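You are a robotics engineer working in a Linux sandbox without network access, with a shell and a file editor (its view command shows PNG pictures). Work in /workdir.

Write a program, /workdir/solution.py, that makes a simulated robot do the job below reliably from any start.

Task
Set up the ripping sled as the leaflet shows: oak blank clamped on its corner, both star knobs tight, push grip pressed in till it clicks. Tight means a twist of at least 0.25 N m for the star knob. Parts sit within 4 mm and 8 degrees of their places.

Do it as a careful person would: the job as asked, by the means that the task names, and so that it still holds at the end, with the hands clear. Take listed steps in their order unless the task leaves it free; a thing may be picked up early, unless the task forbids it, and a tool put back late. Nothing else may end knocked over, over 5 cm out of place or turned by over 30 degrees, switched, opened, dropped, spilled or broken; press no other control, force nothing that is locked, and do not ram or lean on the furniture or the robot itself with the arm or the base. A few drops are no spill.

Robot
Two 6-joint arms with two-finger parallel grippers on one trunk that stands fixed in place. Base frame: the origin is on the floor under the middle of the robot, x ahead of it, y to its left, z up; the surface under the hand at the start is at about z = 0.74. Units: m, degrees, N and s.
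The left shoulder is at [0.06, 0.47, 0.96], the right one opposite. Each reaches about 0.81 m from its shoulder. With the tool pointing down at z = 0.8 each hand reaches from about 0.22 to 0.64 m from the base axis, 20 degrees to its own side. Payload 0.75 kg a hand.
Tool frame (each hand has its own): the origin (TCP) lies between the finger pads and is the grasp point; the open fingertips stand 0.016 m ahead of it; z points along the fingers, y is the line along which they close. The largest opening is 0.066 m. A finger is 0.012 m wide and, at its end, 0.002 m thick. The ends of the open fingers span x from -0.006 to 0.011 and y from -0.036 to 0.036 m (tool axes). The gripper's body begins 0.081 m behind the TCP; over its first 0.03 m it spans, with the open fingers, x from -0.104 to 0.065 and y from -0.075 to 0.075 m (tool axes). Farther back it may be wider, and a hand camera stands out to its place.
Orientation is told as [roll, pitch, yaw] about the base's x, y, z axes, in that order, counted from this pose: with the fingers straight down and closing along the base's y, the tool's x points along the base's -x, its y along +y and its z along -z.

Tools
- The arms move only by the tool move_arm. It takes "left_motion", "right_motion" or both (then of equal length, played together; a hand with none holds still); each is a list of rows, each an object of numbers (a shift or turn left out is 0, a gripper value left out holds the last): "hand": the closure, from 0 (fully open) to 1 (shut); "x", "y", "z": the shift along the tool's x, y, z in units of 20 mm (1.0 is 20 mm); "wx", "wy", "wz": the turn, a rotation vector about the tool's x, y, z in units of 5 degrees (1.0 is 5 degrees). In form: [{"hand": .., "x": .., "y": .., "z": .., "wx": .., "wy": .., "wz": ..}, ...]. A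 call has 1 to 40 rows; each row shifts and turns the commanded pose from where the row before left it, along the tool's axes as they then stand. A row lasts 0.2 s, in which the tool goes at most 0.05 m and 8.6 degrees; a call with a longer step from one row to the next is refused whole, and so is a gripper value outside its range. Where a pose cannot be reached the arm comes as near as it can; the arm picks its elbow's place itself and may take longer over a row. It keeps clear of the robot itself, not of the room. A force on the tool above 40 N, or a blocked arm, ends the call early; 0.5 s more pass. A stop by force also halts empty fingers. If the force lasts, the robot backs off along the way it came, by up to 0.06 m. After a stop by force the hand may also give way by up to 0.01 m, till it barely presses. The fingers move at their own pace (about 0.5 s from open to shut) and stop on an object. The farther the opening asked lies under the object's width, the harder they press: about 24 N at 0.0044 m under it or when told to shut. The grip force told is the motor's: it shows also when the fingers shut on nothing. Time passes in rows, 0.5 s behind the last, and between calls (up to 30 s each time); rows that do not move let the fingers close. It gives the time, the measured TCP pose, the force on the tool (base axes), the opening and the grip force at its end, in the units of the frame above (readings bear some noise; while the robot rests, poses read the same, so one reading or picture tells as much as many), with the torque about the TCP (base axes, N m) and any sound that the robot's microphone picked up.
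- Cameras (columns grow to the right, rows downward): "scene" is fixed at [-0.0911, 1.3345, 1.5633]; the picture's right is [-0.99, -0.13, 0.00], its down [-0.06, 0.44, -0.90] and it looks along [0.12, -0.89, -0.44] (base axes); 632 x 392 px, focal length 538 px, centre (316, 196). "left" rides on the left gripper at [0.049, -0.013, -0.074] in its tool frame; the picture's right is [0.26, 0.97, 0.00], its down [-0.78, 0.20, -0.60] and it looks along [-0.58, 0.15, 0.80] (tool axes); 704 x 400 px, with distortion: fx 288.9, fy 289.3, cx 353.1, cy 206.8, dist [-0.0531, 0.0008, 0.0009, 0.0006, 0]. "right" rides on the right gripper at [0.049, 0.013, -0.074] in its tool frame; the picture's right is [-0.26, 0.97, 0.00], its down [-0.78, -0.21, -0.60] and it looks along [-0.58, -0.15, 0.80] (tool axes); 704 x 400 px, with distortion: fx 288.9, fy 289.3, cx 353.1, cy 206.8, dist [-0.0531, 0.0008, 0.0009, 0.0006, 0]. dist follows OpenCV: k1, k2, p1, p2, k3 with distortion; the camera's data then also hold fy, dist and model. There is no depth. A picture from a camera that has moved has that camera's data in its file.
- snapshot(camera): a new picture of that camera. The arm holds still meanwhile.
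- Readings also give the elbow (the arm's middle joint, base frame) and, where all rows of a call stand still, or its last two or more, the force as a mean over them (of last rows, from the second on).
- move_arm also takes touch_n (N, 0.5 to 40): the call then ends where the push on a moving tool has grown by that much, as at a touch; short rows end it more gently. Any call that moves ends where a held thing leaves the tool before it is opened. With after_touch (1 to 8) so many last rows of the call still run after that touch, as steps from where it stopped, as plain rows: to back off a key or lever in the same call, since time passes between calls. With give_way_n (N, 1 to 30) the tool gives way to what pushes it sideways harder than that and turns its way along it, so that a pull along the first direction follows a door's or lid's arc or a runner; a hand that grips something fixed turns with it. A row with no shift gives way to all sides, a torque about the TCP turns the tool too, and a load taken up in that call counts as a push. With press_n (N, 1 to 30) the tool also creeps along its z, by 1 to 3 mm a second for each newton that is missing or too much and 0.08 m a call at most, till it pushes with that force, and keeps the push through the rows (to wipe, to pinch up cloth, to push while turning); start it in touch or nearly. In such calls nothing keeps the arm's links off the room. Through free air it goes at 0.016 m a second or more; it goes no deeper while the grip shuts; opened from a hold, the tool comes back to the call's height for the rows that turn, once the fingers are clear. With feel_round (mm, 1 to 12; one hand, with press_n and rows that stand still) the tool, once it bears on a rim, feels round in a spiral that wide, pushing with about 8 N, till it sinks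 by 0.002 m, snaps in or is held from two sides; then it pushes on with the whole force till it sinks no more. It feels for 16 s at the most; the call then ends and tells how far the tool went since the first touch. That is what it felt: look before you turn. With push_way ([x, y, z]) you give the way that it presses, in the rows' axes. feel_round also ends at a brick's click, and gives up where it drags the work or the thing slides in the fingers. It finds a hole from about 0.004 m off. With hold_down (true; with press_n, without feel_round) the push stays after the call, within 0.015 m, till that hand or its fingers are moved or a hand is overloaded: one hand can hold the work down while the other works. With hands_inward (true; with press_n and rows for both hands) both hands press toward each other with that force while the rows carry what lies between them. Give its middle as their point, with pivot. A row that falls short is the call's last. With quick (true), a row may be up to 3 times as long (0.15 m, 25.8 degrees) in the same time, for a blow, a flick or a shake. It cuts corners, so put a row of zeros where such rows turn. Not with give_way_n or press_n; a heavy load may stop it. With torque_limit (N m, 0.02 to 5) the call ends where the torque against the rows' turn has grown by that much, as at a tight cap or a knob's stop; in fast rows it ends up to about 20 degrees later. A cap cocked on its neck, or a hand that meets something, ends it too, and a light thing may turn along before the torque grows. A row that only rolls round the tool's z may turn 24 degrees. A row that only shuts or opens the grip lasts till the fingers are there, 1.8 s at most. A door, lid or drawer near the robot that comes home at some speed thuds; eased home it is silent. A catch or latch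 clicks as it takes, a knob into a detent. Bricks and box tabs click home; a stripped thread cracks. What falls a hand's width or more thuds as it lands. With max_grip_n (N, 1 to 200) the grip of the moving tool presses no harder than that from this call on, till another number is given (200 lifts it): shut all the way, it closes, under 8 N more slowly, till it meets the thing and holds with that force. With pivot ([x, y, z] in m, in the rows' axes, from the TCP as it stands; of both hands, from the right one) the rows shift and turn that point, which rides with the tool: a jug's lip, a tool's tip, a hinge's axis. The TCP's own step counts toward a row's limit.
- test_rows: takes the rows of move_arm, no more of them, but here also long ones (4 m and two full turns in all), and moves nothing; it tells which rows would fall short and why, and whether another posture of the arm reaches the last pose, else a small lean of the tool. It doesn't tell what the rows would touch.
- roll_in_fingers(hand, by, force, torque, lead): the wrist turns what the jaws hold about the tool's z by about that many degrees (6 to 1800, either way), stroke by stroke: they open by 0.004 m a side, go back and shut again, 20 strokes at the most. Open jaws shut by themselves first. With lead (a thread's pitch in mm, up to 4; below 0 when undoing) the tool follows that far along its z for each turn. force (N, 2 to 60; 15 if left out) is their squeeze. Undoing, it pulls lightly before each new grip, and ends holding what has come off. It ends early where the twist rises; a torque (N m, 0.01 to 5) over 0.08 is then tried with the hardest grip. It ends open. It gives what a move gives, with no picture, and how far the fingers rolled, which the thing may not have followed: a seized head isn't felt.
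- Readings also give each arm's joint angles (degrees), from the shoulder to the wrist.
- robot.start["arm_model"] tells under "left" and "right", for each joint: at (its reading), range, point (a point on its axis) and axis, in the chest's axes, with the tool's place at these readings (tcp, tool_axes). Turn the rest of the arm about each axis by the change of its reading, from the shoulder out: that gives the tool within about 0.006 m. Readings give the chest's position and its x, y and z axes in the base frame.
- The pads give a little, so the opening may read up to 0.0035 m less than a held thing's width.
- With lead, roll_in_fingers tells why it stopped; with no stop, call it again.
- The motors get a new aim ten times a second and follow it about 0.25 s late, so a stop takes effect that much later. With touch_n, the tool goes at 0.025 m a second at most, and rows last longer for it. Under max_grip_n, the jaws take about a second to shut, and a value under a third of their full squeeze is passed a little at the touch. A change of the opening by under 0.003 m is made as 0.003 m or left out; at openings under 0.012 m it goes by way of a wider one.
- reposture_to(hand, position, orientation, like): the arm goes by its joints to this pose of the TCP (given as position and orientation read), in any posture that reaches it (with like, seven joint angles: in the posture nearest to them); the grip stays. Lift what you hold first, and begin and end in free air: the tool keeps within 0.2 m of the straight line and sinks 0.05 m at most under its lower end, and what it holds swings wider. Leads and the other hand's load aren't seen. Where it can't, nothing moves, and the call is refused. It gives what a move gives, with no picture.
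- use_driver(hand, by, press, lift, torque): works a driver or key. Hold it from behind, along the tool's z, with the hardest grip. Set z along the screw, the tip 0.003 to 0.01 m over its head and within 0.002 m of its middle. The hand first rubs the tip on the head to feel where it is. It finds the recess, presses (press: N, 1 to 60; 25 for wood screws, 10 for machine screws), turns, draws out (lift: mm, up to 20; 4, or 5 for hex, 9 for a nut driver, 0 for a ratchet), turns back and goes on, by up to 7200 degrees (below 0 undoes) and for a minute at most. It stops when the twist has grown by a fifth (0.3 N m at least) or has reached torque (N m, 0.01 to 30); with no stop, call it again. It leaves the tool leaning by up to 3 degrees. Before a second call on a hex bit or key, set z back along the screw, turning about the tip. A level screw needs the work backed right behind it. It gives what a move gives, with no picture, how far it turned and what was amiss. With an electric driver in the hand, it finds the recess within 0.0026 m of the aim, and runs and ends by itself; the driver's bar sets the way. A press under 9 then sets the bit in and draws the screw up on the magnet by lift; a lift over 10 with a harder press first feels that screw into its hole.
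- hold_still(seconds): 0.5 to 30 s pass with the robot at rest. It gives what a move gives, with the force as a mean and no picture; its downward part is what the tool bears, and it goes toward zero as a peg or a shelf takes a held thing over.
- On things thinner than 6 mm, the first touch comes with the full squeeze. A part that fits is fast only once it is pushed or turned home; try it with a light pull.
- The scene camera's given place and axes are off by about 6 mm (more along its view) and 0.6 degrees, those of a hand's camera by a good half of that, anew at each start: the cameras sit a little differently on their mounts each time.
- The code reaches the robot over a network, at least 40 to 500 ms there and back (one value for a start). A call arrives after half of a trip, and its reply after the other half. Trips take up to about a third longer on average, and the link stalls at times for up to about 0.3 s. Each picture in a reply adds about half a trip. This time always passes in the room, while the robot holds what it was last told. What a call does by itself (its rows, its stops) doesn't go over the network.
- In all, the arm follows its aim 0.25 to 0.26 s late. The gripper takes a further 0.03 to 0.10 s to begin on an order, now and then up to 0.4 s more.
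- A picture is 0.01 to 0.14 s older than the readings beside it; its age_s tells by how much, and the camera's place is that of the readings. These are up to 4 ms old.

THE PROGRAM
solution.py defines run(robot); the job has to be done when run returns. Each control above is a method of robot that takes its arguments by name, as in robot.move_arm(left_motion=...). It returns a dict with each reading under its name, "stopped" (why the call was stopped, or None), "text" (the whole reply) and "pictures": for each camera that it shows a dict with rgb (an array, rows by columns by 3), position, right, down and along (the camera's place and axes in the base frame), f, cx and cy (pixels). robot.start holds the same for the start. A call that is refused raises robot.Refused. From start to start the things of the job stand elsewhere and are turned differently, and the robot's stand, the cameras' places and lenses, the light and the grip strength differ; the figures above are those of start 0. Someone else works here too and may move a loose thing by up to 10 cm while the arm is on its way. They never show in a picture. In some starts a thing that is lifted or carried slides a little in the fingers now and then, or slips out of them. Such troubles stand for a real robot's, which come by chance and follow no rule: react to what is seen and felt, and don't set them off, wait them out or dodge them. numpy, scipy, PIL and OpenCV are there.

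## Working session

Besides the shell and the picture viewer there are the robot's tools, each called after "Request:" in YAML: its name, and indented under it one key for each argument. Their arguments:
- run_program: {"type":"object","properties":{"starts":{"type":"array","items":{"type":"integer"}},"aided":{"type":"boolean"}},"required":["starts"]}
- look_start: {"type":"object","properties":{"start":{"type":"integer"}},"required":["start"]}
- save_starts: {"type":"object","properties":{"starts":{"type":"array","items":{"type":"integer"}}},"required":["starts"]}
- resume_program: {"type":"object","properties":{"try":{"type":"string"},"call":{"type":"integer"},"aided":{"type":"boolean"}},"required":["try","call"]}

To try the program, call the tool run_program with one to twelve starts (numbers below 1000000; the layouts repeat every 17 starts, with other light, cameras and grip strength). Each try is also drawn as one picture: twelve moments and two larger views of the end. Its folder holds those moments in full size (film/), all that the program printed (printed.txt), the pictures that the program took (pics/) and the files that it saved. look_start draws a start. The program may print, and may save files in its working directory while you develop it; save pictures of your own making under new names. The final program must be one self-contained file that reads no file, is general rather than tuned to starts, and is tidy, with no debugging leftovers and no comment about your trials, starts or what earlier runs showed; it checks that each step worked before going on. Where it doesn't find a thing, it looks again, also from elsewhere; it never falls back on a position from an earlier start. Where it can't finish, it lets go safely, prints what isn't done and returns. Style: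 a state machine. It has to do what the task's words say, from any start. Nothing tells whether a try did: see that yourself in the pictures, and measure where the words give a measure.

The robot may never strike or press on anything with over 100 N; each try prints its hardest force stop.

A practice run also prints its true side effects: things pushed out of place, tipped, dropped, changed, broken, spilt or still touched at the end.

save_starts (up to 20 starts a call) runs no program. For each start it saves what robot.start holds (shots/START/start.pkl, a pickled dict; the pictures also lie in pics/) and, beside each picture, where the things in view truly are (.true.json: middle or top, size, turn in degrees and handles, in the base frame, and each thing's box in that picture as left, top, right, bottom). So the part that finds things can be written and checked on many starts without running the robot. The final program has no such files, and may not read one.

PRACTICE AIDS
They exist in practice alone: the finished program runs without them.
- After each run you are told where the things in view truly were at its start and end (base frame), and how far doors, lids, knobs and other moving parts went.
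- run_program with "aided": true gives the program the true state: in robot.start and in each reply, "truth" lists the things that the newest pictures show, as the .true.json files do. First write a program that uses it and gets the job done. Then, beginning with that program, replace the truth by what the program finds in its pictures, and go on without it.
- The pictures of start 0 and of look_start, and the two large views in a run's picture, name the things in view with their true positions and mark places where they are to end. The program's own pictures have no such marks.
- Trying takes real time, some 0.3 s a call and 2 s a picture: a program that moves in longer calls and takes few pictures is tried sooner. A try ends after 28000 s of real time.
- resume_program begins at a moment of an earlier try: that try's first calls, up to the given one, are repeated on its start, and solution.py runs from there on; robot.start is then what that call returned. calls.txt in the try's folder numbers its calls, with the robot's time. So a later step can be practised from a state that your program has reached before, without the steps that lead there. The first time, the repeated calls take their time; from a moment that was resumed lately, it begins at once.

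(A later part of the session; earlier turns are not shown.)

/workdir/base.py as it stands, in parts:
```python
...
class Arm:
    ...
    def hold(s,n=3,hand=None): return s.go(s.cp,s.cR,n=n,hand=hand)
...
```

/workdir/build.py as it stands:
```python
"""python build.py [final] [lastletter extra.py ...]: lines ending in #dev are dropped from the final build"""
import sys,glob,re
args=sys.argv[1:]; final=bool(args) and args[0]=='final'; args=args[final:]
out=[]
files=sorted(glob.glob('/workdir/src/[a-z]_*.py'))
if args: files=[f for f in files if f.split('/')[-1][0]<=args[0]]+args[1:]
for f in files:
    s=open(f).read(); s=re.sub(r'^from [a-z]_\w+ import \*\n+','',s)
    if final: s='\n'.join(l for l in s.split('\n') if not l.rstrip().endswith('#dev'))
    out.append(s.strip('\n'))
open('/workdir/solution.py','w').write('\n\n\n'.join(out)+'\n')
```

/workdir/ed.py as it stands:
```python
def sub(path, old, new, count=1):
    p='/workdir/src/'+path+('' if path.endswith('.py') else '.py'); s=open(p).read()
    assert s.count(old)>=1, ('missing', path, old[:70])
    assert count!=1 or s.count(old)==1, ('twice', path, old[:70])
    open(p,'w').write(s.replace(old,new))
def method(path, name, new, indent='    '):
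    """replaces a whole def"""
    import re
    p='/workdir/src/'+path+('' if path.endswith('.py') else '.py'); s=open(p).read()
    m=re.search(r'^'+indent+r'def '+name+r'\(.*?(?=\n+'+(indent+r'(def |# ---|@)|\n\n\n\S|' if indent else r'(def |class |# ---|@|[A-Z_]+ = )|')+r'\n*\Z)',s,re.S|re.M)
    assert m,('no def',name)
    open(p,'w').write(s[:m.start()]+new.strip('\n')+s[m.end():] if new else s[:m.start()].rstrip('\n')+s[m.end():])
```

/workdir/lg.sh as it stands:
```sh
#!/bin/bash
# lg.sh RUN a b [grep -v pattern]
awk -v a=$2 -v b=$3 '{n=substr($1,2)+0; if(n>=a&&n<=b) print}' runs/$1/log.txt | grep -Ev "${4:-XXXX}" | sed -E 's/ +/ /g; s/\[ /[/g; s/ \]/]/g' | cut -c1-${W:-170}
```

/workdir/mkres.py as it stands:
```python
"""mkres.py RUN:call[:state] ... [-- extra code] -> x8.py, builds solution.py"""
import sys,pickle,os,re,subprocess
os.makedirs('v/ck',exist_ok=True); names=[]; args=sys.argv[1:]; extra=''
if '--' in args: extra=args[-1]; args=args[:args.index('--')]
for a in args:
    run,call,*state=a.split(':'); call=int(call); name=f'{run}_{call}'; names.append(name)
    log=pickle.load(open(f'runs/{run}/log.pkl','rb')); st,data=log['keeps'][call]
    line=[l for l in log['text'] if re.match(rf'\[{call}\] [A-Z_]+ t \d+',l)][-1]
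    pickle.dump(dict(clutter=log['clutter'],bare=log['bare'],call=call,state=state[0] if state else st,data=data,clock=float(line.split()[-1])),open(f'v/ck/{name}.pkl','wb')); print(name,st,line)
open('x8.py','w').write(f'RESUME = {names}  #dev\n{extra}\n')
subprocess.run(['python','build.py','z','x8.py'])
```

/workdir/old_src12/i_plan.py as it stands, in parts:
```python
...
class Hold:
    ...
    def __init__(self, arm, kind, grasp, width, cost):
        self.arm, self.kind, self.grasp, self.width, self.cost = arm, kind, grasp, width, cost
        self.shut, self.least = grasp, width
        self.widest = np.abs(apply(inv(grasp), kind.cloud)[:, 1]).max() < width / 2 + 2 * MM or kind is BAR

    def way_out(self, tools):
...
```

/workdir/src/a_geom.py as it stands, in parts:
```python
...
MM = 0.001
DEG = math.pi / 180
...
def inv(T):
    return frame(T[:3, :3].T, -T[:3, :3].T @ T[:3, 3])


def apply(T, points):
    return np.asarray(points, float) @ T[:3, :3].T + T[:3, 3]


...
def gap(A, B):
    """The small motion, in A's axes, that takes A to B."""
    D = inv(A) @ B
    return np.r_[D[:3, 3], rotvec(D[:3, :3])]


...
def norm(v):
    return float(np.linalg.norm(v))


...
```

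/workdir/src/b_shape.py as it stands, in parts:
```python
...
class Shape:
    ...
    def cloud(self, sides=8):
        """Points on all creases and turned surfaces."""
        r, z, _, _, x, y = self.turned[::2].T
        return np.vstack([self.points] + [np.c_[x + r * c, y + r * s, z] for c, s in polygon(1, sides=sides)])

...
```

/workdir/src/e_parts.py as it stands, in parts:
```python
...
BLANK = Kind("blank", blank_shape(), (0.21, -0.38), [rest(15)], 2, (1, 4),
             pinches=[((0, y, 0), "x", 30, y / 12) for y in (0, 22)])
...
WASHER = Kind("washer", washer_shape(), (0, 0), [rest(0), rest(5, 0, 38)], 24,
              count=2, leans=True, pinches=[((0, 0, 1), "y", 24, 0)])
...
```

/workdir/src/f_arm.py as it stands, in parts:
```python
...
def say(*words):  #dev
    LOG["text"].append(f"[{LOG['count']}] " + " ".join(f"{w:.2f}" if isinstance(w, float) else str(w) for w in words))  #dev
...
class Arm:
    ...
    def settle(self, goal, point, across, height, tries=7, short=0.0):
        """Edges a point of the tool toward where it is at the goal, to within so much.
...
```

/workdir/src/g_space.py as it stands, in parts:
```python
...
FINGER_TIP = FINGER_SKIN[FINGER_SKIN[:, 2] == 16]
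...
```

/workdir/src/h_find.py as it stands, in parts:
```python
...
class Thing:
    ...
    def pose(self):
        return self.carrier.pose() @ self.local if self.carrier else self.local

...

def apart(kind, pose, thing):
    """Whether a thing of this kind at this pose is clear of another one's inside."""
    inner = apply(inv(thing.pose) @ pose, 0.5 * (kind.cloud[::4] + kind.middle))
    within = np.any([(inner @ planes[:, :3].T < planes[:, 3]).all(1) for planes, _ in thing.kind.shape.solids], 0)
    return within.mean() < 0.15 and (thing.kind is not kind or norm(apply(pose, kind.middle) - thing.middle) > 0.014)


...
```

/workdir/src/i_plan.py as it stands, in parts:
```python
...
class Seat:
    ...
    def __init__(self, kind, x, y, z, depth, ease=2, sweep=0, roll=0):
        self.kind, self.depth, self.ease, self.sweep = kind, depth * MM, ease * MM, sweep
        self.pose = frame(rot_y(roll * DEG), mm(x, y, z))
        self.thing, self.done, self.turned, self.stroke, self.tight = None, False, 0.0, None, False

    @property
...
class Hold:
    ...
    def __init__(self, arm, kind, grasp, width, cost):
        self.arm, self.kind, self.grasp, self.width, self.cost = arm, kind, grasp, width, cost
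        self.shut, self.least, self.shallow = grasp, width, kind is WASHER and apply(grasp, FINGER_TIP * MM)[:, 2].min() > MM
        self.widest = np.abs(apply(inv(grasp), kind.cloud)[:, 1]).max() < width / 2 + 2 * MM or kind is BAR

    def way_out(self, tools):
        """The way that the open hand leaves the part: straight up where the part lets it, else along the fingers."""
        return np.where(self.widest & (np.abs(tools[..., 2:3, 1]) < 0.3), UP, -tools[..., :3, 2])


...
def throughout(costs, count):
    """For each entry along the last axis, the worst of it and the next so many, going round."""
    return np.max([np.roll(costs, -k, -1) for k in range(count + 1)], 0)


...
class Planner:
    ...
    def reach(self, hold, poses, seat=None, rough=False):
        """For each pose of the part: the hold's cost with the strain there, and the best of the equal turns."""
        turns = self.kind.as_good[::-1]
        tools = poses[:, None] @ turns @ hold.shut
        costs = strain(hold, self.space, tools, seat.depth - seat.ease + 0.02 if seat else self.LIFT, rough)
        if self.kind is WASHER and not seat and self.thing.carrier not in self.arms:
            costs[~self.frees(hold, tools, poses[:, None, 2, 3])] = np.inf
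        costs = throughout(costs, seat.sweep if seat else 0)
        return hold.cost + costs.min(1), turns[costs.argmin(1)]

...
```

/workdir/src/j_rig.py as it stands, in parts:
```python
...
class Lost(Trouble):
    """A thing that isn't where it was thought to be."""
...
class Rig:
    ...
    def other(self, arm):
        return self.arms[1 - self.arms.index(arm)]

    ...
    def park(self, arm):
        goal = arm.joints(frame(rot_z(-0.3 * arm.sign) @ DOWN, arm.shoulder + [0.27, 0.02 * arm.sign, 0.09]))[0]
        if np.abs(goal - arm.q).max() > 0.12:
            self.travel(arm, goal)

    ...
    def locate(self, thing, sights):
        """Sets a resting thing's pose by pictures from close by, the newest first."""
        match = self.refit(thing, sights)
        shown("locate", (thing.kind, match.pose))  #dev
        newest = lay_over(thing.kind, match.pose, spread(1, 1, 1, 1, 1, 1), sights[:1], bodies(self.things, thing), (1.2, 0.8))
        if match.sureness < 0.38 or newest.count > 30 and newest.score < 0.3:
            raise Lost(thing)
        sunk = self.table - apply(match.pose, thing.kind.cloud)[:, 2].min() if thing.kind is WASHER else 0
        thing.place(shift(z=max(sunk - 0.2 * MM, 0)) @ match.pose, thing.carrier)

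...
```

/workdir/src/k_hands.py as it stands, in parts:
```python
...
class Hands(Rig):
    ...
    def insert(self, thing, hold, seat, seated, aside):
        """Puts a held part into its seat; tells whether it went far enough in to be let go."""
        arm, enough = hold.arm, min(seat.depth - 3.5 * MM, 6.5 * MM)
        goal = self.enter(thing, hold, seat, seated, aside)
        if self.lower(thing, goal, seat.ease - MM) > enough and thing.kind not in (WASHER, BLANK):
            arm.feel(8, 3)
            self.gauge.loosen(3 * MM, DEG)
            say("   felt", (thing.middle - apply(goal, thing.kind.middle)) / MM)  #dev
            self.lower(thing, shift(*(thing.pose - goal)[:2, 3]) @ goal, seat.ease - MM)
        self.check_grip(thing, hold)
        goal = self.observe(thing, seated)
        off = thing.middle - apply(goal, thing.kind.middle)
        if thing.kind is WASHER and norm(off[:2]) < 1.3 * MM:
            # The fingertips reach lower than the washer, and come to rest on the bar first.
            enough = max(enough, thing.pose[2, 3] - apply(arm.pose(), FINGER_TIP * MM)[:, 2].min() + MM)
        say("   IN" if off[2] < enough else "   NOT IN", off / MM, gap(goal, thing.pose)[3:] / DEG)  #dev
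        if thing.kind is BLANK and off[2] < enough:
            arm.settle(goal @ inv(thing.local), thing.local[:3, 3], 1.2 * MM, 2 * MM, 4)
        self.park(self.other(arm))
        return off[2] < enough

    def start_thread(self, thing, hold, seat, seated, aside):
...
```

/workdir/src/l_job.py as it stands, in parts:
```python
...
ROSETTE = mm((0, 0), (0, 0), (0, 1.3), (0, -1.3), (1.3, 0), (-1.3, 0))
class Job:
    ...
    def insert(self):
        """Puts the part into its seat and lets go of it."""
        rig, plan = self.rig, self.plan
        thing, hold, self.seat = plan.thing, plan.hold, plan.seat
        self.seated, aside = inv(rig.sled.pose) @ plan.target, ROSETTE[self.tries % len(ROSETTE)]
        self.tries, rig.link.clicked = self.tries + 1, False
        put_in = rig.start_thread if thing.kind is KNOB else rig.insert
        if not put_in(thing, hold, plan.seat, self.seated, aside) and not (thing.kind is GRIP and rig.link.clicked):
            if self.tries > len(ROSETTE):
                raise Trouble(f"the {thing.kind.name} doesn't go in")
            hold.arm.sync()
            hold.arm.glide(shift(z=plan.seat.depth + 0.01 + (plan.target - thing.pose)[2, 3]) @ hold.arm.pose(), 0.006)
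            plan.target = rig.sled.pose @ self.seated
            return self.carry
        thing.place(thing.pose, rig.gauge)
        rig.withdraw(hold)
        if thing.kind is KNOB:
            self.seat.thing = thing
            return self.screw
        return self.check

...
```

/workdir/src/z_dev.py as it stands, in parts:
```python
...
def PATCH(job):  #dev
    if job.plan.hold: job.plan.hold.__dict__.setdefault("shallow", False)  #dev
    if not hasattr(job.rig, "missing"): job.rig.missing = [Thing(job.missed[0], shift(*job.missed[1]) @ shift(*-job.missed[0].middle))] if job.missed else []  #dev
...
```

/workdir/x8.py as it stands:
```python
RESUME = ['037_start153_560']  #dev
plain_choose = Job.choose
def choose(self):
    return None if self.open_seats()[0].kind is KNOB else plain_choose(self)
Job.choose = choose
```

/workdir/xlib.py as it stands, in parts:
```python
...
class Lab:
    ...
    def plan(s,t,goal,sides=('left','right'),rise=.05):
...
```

View /workdir/v/a.png

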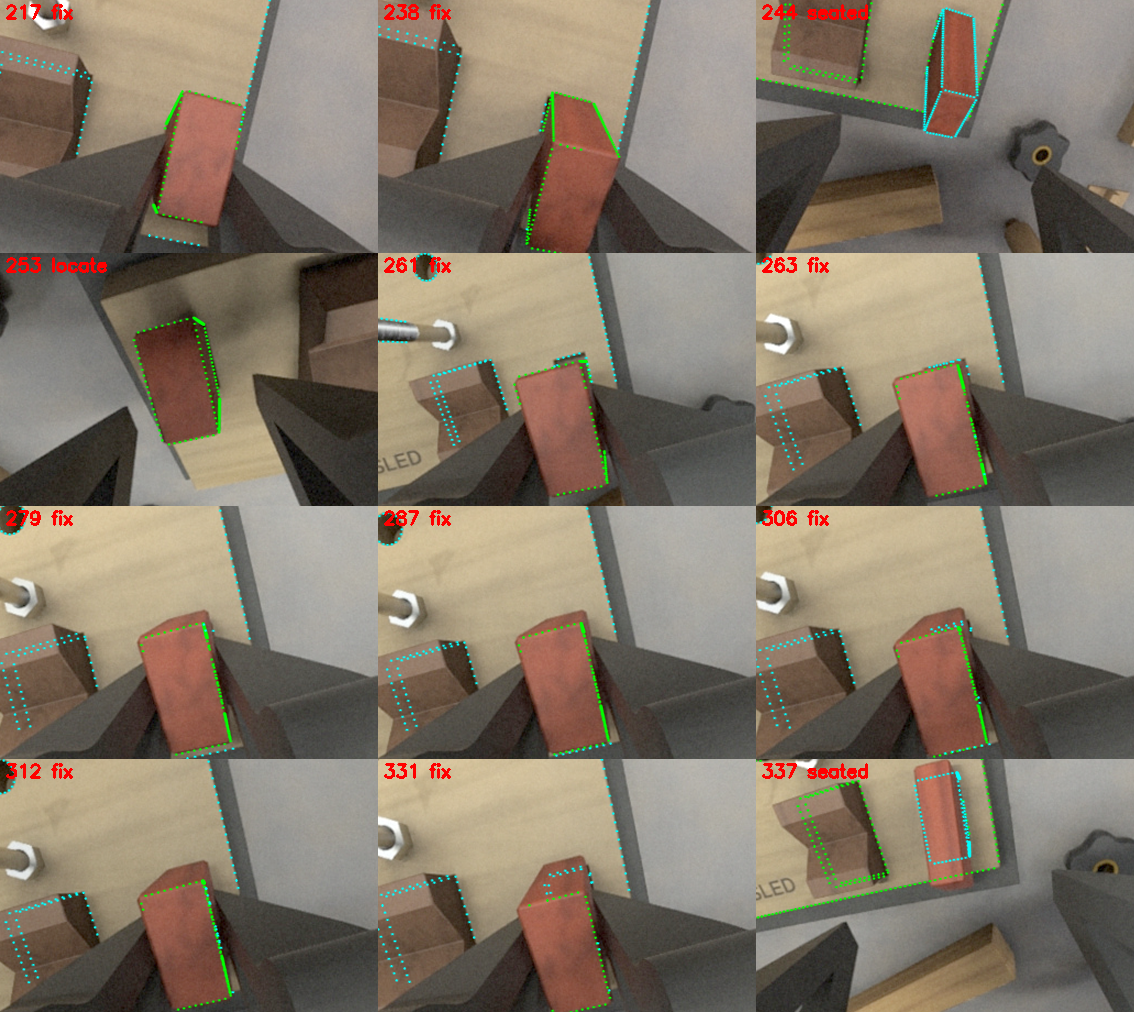

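```bash
cd /workdir; cat > /tmp/e.py <<'EOF'
import sys; sys.path.insert(0,'/workdir')
from ed import *
sub('i_plan','''        self.shut, self.least, self.shallow = grasp, width, kind is WASHER and apply(grasp, FINGER_TIP * MM)[:, 2].min() > MM
''','''        self.shut, self.least = grasp, width
        self.shallow = kind is WASHER and self.overhang(grasp) < -MM
''')
sub('i_plan','''    def way_out(self, tools):''','''    @staticmethod
    def overhang(grasp):
        """How much lower than the part's foot the fingertips reach."""
        return -apply(grasp, FINGER_TIP * MM)[:, 2].min()

    def way_out(self, tools):''')
sub('i_plan','''        costs = throughout(costs, seat.sweep if seat else 0)
''','''        if self.kind is WASHER and seat:
            costs += max(hold.overhang(hold.shut) / MM - 5, 0) ** 2
        costs = throughout(costs, seat.sweep if seat else 0)
''')
sub('i_plan','''        self.thing, self.done, self.turned, self.stroke, self.tight = None, False, 0.0, None, False
''','''        self.thing, self.done, self.misses, self.turned, self.stroke, self.tight = None, False, 0, 0.0, None, False
''')
sub('k_hands','''        if thing.kind is WASHER and norm(off[:2]) < 1.3 * MM:
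            # The fingertips reach lower than the washer, and come to rest on the bar first.
            enough = max(enough, thing.pose[2, 3] - apply(arm.pose(), FINGER_TIP * MM)[:, 2].min() + MM)
        say("   IN" if off[2] < enough else "   NOT IN", off / MM, gap(goal, thing.pose)[3:] / DEG)  #dev
        if thing.kind is BLANK and off[2] < enough:
            arm.settle(goal @ inv(thing.local), thing.local[:3, 3], 1.2 * MM, 2 * MM, 4)
        self.park(self.other(arm))
        return off[2] < enough
''','''        if thing.kind is WASHER and norm(off[:2]) < min(1.3 + 0.1 * seat.misses, 2) * MM:
            # The fingertips reach lower than the washer, and come to rest on the bar first.
            resting_height = hold.overhang(inv(thing.local)) + (2 + 0.3 * seat.misses) * MM
            enough = np.clip(resting_height, enough, seat.depth - 0.7 * MM)
        inside = off[2] < enough and norm(gap(goal, thing.pose)[3:5]) < 14 * DEG
        say("   IN" if inside else "   NOT IN", off / MM, gap(goal, thing.pose)[3:] / DEG, "enough", enough / MM)  #dev
        if thing.kind is BLANK and inside:
            arm.settle(goal @ inv(thing.local), thing.local[:3, 3], 1.2 * MM, 2 * MM, 4)
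        self.park(self.other(arm))
        return inside
''')
sub('l_job','''            if self.tries > len(ROSETTE):
''','''            plan.seat.misses += 1
            if self.tries > len(ROSETTE):
''')
sub('h_find','''def apart(kind, pose, thing):
    """Whether a thing of this kind at this pose is clear of another one's inside."""
    inner = apply(inv(thing.pose) @ pose, 0.5 * (kind.cloud[::4] + kind.middle))
    within = np.any([(inner @ planes[:, :3].T < planes[:, 3]).all(1) for planes, _ in thing.kind.shape.solids], 0)
    return within.mean() < 0.15 and (thing.kind is not kind or norm(apply(pose, kind.middle) - thing.middle) > 0.014)
''','''def is_same(kind, pose, thing):
    """Whether what seems to be a thing of this kind at this pose is just this known one; heights are the least sure."""
    return thing.kind is kind and norm((apply(pose, kind.middle) - thing.middle) / [1, 1, 2 if kind is WASHER else 1]) < 0.014


def apart(kind, pose, thing):
    """Whether a thing of this kind at this pose is clear of another one's inside."""
    inner = apply(inv(thing.pose) @ pose, 0.5 * (kind.cloud[::4] + kind.middle))
    within = np.any([(inner @ planes[:, :3].T < planes[:, 3]).all(1) for planes, _ in thing.kind.shape.solids], 0)
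    return within.mean() < 0.15 and not is_same(kind, pose, thing)
''')
sub('j_rig','''        if match.sureness < 0.38 or newest.count > 30 and newest.score < 0.3:
            raise Lost(thing)
''','''        mistaken = any(is_same(thing.kind, match.pose, other) for other in self.things if other is not thing)
        if match.sureness < 0.38 or newest.count > 30 and newest.score < 0.3 or mistaken:
            raise Lost(thing)
''')
EOF
./py /tmp/e.py; grep -n "misses\|rebuild" src/z_dev.py x8.py; cat src/z_dev.py; cat src/a_geom.py | sed -n 1,106p
```

```text
src/z_dev.py:19:def rebuild(name):  #dev
import pickle, io, time, traceback, os  #dev
ALL = {kind.name: kind for kind in KINDS + [SLED]}  #dev
RESUME = None  #dev
def PATCH(job):  #dev
    if job.plan.hold: job.plan.hold.__dict__.setdefault("shallow", False)  #dev
    if not hasattr(job.rig, "missing"): job.rig.missing = [Thing(job.missed[0], shift(*job.missed[1]) @ shift(*-job.missed[0].middle))] if job.missed else []  #dev
class Saver(pickle.Pickler):  #dev
    def persistent_id(self, o):  #dev
        if isinstance(o, Kind): return o.name  #dev
        if isinstance(o, (Space, Trouble, Sight)): return "none"  #dev
        if isinstance(o, dict) and "pictures" in o: return "reply"  #dev
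        if o is LOG["robot"]: return "robot"  #dev
        if o is LOG.get("clutter") or o is LOG.get("bare"): return "clutter" if o is LOG["clutter"] else "bare"  #dev
class Loader(pickle.Unpickler):  #dev
    def persistent_load(self, name): return ALL.get(name) or LOG.get(name)  #dev
    def find_class(self, module, name): return globals()[name] if name in globals() and name[0].isupper() else super().find_class(module, name)  #dev
def flat(o):  #dev
    return type(o).__name__, o.__dict__  #dev
def rebuild(name):  #dev
    return globals()[name].__new__(globals()[name])  #dev
def keep(job, state):  #dev
    import sys, types  #dev
    module = sys.modules.setdefault(Job.__module__, types.ModuleType(Job.__module__)); module.__dict__.update({k: v for k, v in globals().items() if isinstance(v, type)})  #dev
    LOG["clutter"], LOG["bare"] = job.rig.clutter, job.rig.bare  #dev
    f = io.BytesIO(); Saver(f).dump(job); LOG.setdefault("keeps", {})[LOG["count"]] = (state.__name__, f.getvalue())  #dev
def tell_plan(plan):  #dev
    tilt = lambda T: round(math.degrees(math.acos(min(1, -T[2, 2]))))  #dev
    say("PLAN", plan.thing.kind.name, plan.thing.middle / MM, plan.hold.arm.side, "tilt", tilt(plan.thing.pose @ plan.hold.grasp), ">" if plan.seat else "~", tilt(plan.target @ plan.hold.grasp), "pad", apply(plan.hold.grasp, PAD) / MM, "cost", float(plan.cost), "to", plan.target[:3, 3] / MM)  #dev
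def debug(robot):  #dev
    LOG["robot"], LOG["reply"] = robot, robot.start; t0 = time.process_time()  #dev
    if not RESUME:  #dev
        job = Job(robot); state = job.survey  #dev
    else:  #dev
        old = min((pickle.load(open(f"/workdir/v/ck/{name}.pkl", "rb")) for name in RESUME), key=lambda old: abs(old["clock"] - robot.start["clock"])); LOG.update(clutter=old["clutter"], bare=old["bare"], count=old["call"])  #dev
        job = Loader(io.BytesIO(old["data"])).load(); PATCH(job); job.rig.remap(); state = getattr(job, old["state"]); say("RESUMED", old["call"], old["clock"], robot.start["clock"])  #dev
    try:  #dev
        job.run(state)  #dev
    except Exception:  #dev
        say("CRASH", traceback.format_exc())  #dev
    finally:  #dev
        say("END cpu", round(time.process_time() - t0), "t", round(LOG.get("clock", 0)))  #dev
        del LOG["robot"], LOG["reply"]; pickle.dump(LOG, open("log.pkl", "wb")); open("log.txt", "w").write("\n".join(LOG["text"]) + "\n")  #dev
        print("\n".join(line[:150] for line in LOG["text"] if any(w in line for w in ("TROUBLE", "END", "NOT IN", "REFUSED", "SLID", "TWIST")) ) + "".join(line[-700:] for line in LOG["text"] if "CRASH" in line))  #dev
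import collections
import functools
import itertools
import math

import cv2
import numpy as np
from scipy.spatial.transform import Rotation

MM = 0.001
DEG = math.pi / 180
UP = np.array([0.0, 0.0, 1.0])


# ---------------------------------------------------------------- rigid motions

def rot(vector):
    return cv2.Rodrigues(np.asarray(vector, float))[0]


def rot_x(a):
    c, s = math.cos(a), math.sin(a)
    return np.array([[1, 0, 0], [0, c, -s], [0, s, c]])


def rot_y(a):
    c, s = math.cos(a), math.sin(a)
    return np.array([[c, 0, s], [0, 1, 0], [-s, 0, c]])


def rot_z(a):
    c, s = math.cos(a), math.sin(a)
    return np.array([[c, -s, 0], [s, c, 0], [0, 0, 1]])


def rotvec(R):
    v = np.array([R[2, 1] - R[1, 2], R[0, 2] - R[2, 0], R[1, 0] - R[0, 1]]) / 2
    s, c = math.sqrt(v @ v), (R[0, 0] + R[1, 1] + R[2, 2] - 1) / 2
    if c < -0.9:
        return Rotation.from_matrix(R).as_rotvec()
    return v if s < 1e-9 else v * math.atan2(s, c) / s


def frame(R=None, p=(0, 0, 0)):
    T = np.eye(4)
    if R is not None:
        T[:3, :3] = R
    T[:3, 3] = p
    return T


def shift(x=0.0, y=0.0, z=0.0):
    return frame(None, (x, y, z))


def inv(T):
    return frame(T[:3, :3].T, -T[:3, :3].T @ T[:3, 3])


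def apply(T, points):
    return np.asarray(points, float) @ T[:3, :3].T + T[:3, 3]


def nudge(step):
    """The small motion given as three shifts and a rotation vector."""
    return frame(rot(step[3:]), step[:3])


def gap(A, B):
    """The small motion, in A's axes, that takes A to B."""
    D = inv(A) @ B
    return np.r_[D[:3, 3], rotvec(D[:3, :3])]


def skew(v):
    return np.array([[0, -v[2], v[1]], [v[2], 0, -v[0]], [-v[1], v[0], 0]])


def adjoint(T):
    """Maps a small motion from T's own axes into those that T is given in."""
    A = np.zeros((6, 6))
    A[:3, :3] = A[3:, 3:] = T[:3, :3]
    A[:3, 3:] = skew(T[:3, 3]) @ T[:3, :3]
    return A


def spread(*sigmas):
    """A covariance from three deviations in millimetres and three in degrees."""
    return np.diag((np.array(sigmas, float) * [MM, MM, MM, DEG, DEG, DEG]) ** 2)


def norm(v):
    return float(np.linalg.norm(v))


def unit(v):
    v = np.asarray(v, float)
    return v / np.maximum(np.linalg.norm(v, axis=-1, keepdims=True), 1e-12)


def heading(v):
    return math.atan2(v[1], v[0])


def circle(count):
    return np.arange(count) * 2 * math.pi / count
```

```bash
cd /workdir; cat > /tmp/e.py <<'EOF'
import sys; sys.path.insert(0,'/workdir')
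from ed import *
sub('z_dev','''def PATCH(job):  #dev
''','''def PATCH(job):  #dev
    for seat in sum(job.steps, []): seat.__dict__.setdefault("misses", 0)  #dev
''')
EOF
./py /tmp/e.py; ./py mkres.py 040_start161:538:choose -- "$(cat x9b.txt)"; ./py lint.py
```

```text
040_start161_538 fetch [538] FETCH t 887
unused ['persistent_id', 'rebuild', 'os', 'persistent_load']
unknown attrs ['BINS', 'CELL', 'FAR', 'LAYER', 'LIFT', 'MOST_SEARCHES', 'MOST_STATES', 'MOST_STOPS', 'MOST_TROUBLES', 'SCATTER', 'X', '__dict__']
long lines []
```

Request:
resume_program:
  try: "040_start161"
  call: 538

```text
start 161: the program ran to its end; ended at 951 s after 35 calls; force stops 0; side effects: none; picture: runs/041_start161/film.png
truly, at the start (base frame, m): vee block middle [0.434, 0.411, 0.755], turned 19.0 degrees; end stop middle [0.367, 0.327, 0.766], turned 134.0 degrees; heel post middle [0.601, -0.192, 0.777], turned 114.0 degrees; clamp bar middle [0.649, 0.124, 0.748], turned 146.0 degrees; washer middle [0.322, -0.26, 0.753], turned -90.0 degrees; vee block middle [0.311, 0.269, 0.755], turned 109.0 degrees; end stop middle [0.57, 0.364, 0.766], turned 124.0 degrees; heel post middle [0.658, -0.217, 0.777], turned 37.0 degrees; clamp bar middle [0.545, 0.269, 0.748], turned 176.0 degrees; washer middle [0.381, -0.261, 0.753], turned -94.0 degrees; short oak blank middle [0.327, 0.04, 0.755], turned -98.0 degrees; star knob middle [0.376, -0.179, 0.751], turned 146.0 degrees; star knob middle [0.327, -0.315, 0.751], turned -1.0 degrees; push grip middle [0.496, -0.306, 0.759], turned -80.0 degrees; ripping sled middle [0.492, 0.025, 0.79], turned -90.0 degrees; rubber ring middle [0.538, 0.432, 0.744], turned -90.0 degrees
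truly, at the end (base frame, m): vee block middle [0.46, -0.045, 0.768], turned -90.0 degrees; end stop middle [0.46, 0.154, 0.773], turned -89.0 degrees; heel post middle [0.537, -0.045, 0.785], turned 55.0 degrees; clamp bar middle [0.497, 0.096, 0.818], turned -90.0 degrees; vee block middle [0.46, 0.095, 0.768], turned -90.0 degrees; end stop middle [0.452, -0.103, 0.776], turned 90.0 degrees; heel post middle [0.536, 0.095, 0.785], turned 172.0 degrees; clamp bar middle [0.499, -0.045, 0.818], turned -90.0 degrees; short oak blank middle [0.46, 0.026, 0.79], turned 90.0 degrees; star knob middle [0.327, -0.315, 0.751], turned -1.0 degrees; push grip middle [0.53, 0.025, 0.787], turned -172.0 degrees; rubber ring middle [0.538, 0.432, 0.744], turned -90.0 degrees; rubber ring middle [0.538, 0.5, 0.744], turned -90.0 degrees; rubber ring middle [0.538, 0.568, 0.744], turned -90.0 degrees; rubber ring middle [0.602, 0.432, 0.744], turned -90.0 degrees; rubber ring middle [0.602, 0.5, 0.744], turned -90.0 degrees
Not done: star knob, star knob (None)
[573] END cpu 10 t 951
```

```bash
cd /workdir; W=170 ./lg.sh 041_start161 538 600 | head -50; W=170 ./lg.sh 040_start161 185 235;  W=170 ./lg.sh 040_start161 355 430
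```

```text
[538] RESUMED 538 887.00 886.80
[538] CHOOSE t 0
[538] PLAN washer [327.1 -256.4 753.7] right tilt 42 > 42 pad [-0. 0. 1.] cost 8.38 to [504.7 100.6 826.9]
[538] FETCH t 0
[541] askew 0.94 0.95 [0.1 0.3 0.1 0.4 -0.8 -0.]
[541] locate washer 0.94 0.82 104 [0.1 0.2 0.1 0. -0. -0.]
[544] askew 0.81 0.82 [-0.3 0. 0.8 0.4 0.8 0.]
[544] locate washer 0.81 0.73 208 [-0.2 -0. 0.6 -0. 0. -0.]
[547] settled [-0.6 -0.5 -0.1 -0.1 -0.4 0.] 2
[548] grip 22.20 of 24.00 tool moved [0. -0.1 -0.4 -0.2 0.5 -0.4]
[549] CARRY t 912
[551] behold washer 0.90 76 [0.3 0.1 0.1 0. -0.2 0.] [0.9, 0.9, 0.81, 0.92]
[551] sled 0.82 131 [0.6 -0.3 -0.1 -0. -0. 0.1]
[551] INSERT t 919
[553] behold washer 0.90 76 [0.1 0. -0.1 0.1 -0.5 0.1] [0.9, 0.9, 0.9, 0.64]
[553] sled 0.74 153 [0.2 -0.4 0. -0. 0. 0.2]
[562] settled [0.4 -0.2 0.4 0.6 -0.3 0.2] 8
[563] entered [-0.5 0.2 -3.9]
[565] lower [0. 0. 5.8] [0.3 -0.4 -0.4] [0. 1.7 0.3 0.7 0.8 -0.4]
[566] behold washer 0.96 75 [0.4 0. 0.1 0.1 -0.4 0.1] [0.96, 0.96, 0.93, 0.7]
[566] sled 0.76 173 [0.2 -0.1 -0.3 -0. 0. -0.1]
[566] IN [0.1 0.2 6.3] [0.3 -0.8 -0.3] enough 7.34
[569] CHECK t 941
[572] sled 0.75 308 [-0.9 0.5 -0.5 -0.1 0. -0.]
[572] SEATED? washer 0.98 94 [-0.2 -0.2 0. -0. 0. 0.] free 0.98 [-0.2 -0.2 0.1 -0.2 0.4 -0.]
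[572] TICK t 943
[572] DONE washer
[572] CHOOSE t 943
[573] END cpu 10 t 951
[187] CHOOSE t 327
[187] PLAN end stop [374.6 -25.1 765.8] right tilt 0 > 0 pad [0. 0. 26.] cost 0.00 to [464.7 -98.9 747.]
[187] FETCH t 327
[191] locate end stop 0.76 0.68 183 [0.4 0.2 -0.2 0.1 0.1 1.2]
[194] locate end stop 0.71 0.66 366 [0. -0. -0.5 0.1 0.1 0.2]
[196] settled [0.2 -0.9 0.8 0. -0. -0.2] 1
[197] grip 15.20 of 16.00 tool moved [-1.6 -1.8 0.4 0.5 -0.1 -0.1]
[198] CARRY t 350
[200] behold end stop 0.66 114 [-0.5 0. -0.3 -0.2 0.2 0.6] [0.66, 0.44, 0.56, 0.47]
[200] sled 0.84 396 [-0.5 -0.5 0.1 -0.1 -0.2 0.]
[200] INSERT t 353
[202] behold end stop 0.69 113 [-0.2 -0. 0.3 -0.4 0.4 -0.4] [0.69, 0.69, 0.62, 0.49]
[202] sled 0.87 198 [0. -0.2 0.1 -0.1 -0.1 -0.1]
[205] settled [0.1 -0.1 -0.6 0.1 0.1 0.1] 3
[206] entered [1.9 0.8 -0.8]
[208] lower [1.8 1. 12.7] [-0.2 0.6 -0.1] [-0. 1.3 0.5 0. 0.1 -0.]
[209] felt: stopped in row 3 (right hand): it sank and bears again, or is held from two sides; the commanded pose is now t
[210] felt [-2.9 -0.6 7.7]
[212] lower [-0.9 -0.4 6.5] [0. 0.1 0.2] [-0. 1.2 0.5 -0.1 -0. 0.]
[213] lower [-1.6 0.2 4.9] [0. 0.1 0.2] [-0.2 1.5 0.3 -0.1 -0.4 -0.1]
[214] lower [-2.9 0.7 2.] [0.1 -0.3 0.2] [-0.3 1.4 -0.2 -0.3 -0.9 -0.2]
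[215] lower [-2.7 1.3 1.] [0.2 -0.4 0.3] [-0.4 1.4 -0.1 -0.3 -1. -0.3]
[217] lower [-2.9 1.1 0.8] [0.3 -0.5 0.4] [-0. 1.2 0.7 -0. -0.2 0.]
[218] SLID end stop 0.69 104 [-2. 0.1 -3.4 -0.8 27.7 -1.2] [0.39, 0.69, 0.61, 0.59]
[218] sled 0.85 146 [0.3 0. 0.1 -0.1 -0. 0.1]
[218] IN [-8.3 0.3 4.6] [0.8 27.3 1.3]
[221] CHECK t 391
[224] sled 0.86 409 [-0.3 0.3 0.1 -0. -0.1 0.2]
[224] SEATED? end stop 0.66 167 [-0. 0.4 0. -0.1 0.1 -2.1] free 0.76 [-6.6 -0. 8. -0.3 35.3 -0.6]
[224] TICK t 394
[224] DONE end stop
[224] CHOOSE t 394
[224] PLAN push grip [501.6 -301.1 759.5] right tilt 48 > 48 pad [0. 0. 29.] cost 5.07 to [533.2 30.6 748.2]
[224] FETCH t 394
[227] askew 0.00 0.74 [1.2 -0.3 -0.6 0.1 -0.5 -0.]
[227] locate push grip 0.74 0.66 186 [1.2 -0.3 -0.6 0.1 -0.5 -0.]
[230] askew 0.00 0.63 [-2.5 -0.1 0.9 -0.2 1.1 0.]
[230] locate push grip 0.63 0.59 260 [-2.5 -0.1 0.9 -0.2 1.1 0.]
[232] settled [-0.5 0.1 -0.1 0.3 0. -0.] 1
[233] grip 18.10 of 18.80 tool moved [-0.2 -0.1 0.1 0.1 0.3 0.2]
[234] CARRY t 412
[357] CHECK t 615
[360] sled 0.66 532 [0.1 0.2 0.2 0. -0.1 -0.]
[360] SEATED? heel post 0.58 213 [0.1 -0.3 -0.2 -0.2 0.1 0.] free 0.59 [0.1 -0.2 -2.5 0.1 0.5 -0.1]
[360] TICK t 618
[360] DONE heel post
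[360] CHOOSE t 618
[360] PLAN blank [330.5 44.1 754.7] left tilt 0 > 45 pad [0. 0. 0.] cost 2.16 to [463.7 29.9 789.9]
[360] FETCH t 618
[365] locate blank 0.66 0.58 305 [0.4 -0.7 -0.3 0.1 0. -0.3]
[368] askew 0.57 0.58 [-0.2 -0.2 -1.3 -0.4 0.8 -0.1]
[368] locate blank 0.57 0.52 453 [-0.1 -0. -0.5 -0.1 0. -0.]
[372] settled [-0.3 0.5 -0.4 -0.2 -0.6 -0.2] 3
[373] grip 29.60 of 30.00 tool moved [0.8 -0.1 -0.4 -0.7 -0. -0.1]
[374] CARRY t 643
[376] behold blank 0.79 134 [-0.7 0.4 0.2 2. 0.1 -0.1] [0.79, 0.75, 0.73, 0.81]
[376] INSERT t 649
[378] behold blank 0.76 205 [0.1 -0.3 1.2 1.2 -0.7 -0.] [0.76, 0.81, 0.75, 0.68]
[381] roamed 0.64 -> 0.64 222 [-0. 0.3 0.3 0.1 0. 0.1]
[381] sled 0.64 222 [-0. 0.3 0.3 0.1 0. 0.1]
[381] witness 0.71 128 [-2.2 0.6 -1.2 0.7 -3.3 0.5] z [-0.8 0.6 -2.3]
[383] behold blank 0.67 198 [0. 2.1 -2.5 1.5 -0.1 0.6] [0.67, 0.56, 0.45, 0.51]
[386] sled 0.70 169 [-0.6 -0.3 -0.1 0. 0. -0.]
[386] witness 0.72 116 [-1.6 -0.3 -0.7 0.6 -1.5 0.4] z [-0.7 -0.2 -1.6]
[388] behold blank 0.74 195 [0.6 1.5 -0.8 1.6 -0.7 0.5] [0.74, 0.5, 0.47, 0.47]
[391] sled 0.70 269 [0.3 0. 0.5 0.1 0. 0.]
[391] witness 0.81 130 [-0.4 -0.7 -2. 0.6 -2.1 0.] z [1.1 -0.7 -1.7]
[396] settled [-0.3 -0.3 -0.2 0.7 -0.1 0.1] 5
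[397] entered [-0.8 0.3 -5.8]
[398] lower [-0.8 -0.9 19.1] [-0.4 0.5 -0.3] [0. 0.6 -0.2 -0.4 0.2 0.]
[399] lower [-1.3 -0.6 12.7] [-0.5 0.5 -0.4] [-0.1 0.6 -0.3 -0.1 0.1 -0.1]
[400] lower [-3.1 0.7 4.2] [-0.1 1.1 -0.7] [-0.2 0.4 -0.3 -1. -0.3 0.9]
[401] lower [-1.3 0.4 0.3] [-0.3 0.6 -0.] [0. 0.8 -0.5 -0.5 0.1 0.3]
[402] behold blank 0.68 134 [0.1 1.5 -0.5 2.7 -1.3 0.2] [0.68, 0.59, 0.56, 0.5]
[405] sled 0.67 270 [-0.3 0.1 0.4 0.1 0. -0.1]
[405] witness 0.75 130 [-1.6 0. -0.3 1.4 -2.7 0.2] z [-1.1 0. -1.3]
[405] IN [-1.2 0.5 -0.3] [-0.2 0.6 -0.]
[406] settled [0.2 -0.3 1.4 0.2 -0.4 0.1] 1
[410] CHECK t 691
[415] roamed 0.58 -> 0.58 234 [0.2 -0. 0.3 0.1 -0. -0.1]
[415] sled 0.58 234 [0.1 -0. 0.3 0.1 -0. -0.1]
[415] SEATED? blank 0.70 437 [-0.5 0.4 0.1 -0.1 -1.2 0.2] free 0.72 [-0.9 0.3 -0.4 -0.3 -1.6 0.3]
[415] TICK t 697
[415] DONE blank
[415] CHOOSE t 697
[415] PLAN clamp bar [452.2 299.2 747.9] left tilt 6 > 6 pad [0. 0. 8.5] cost 0.98 to [504.9 100.4 810.9]
[415] FETCH t 697
[418] locate clamp bar 0.70 0.63 180 [1.7 0.7 -0.5 -0. -0. -0.5]
[421] locate clamp bar 0.68 0.59 452 [0.1 0.2 -0.3 0.1 0.1 -0.3]
[422] settled [-0.2 0.2 -0.2 -0.2 -0.1 0.1] 0
[423] grip 23.70 of 24.00 tool moved [0.6 -1. -0.1 0.1 -0.1 0.1]
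[424] CARRY t 716
[426] behold clamp bar 0.71 231 [0.2 0.2 0.1 -0.7 -0.1 0.1] [0.71, 0.71, 0.55, 0.48]
[426] sled 0.72 274 [0.3 0.3 0.1 0. -0.1 0.1]
[426] INSERT t 719
[428] behold clamp bar 0.69 232 [-0.2 -0.1 -0.3 0. 0.8 -0.2] [0.69, 0.69, 0.59, 0.47]
[428] sled 0.64 222 [-0.1 0.1 0.3 -0.1 -0. -0.1]
```

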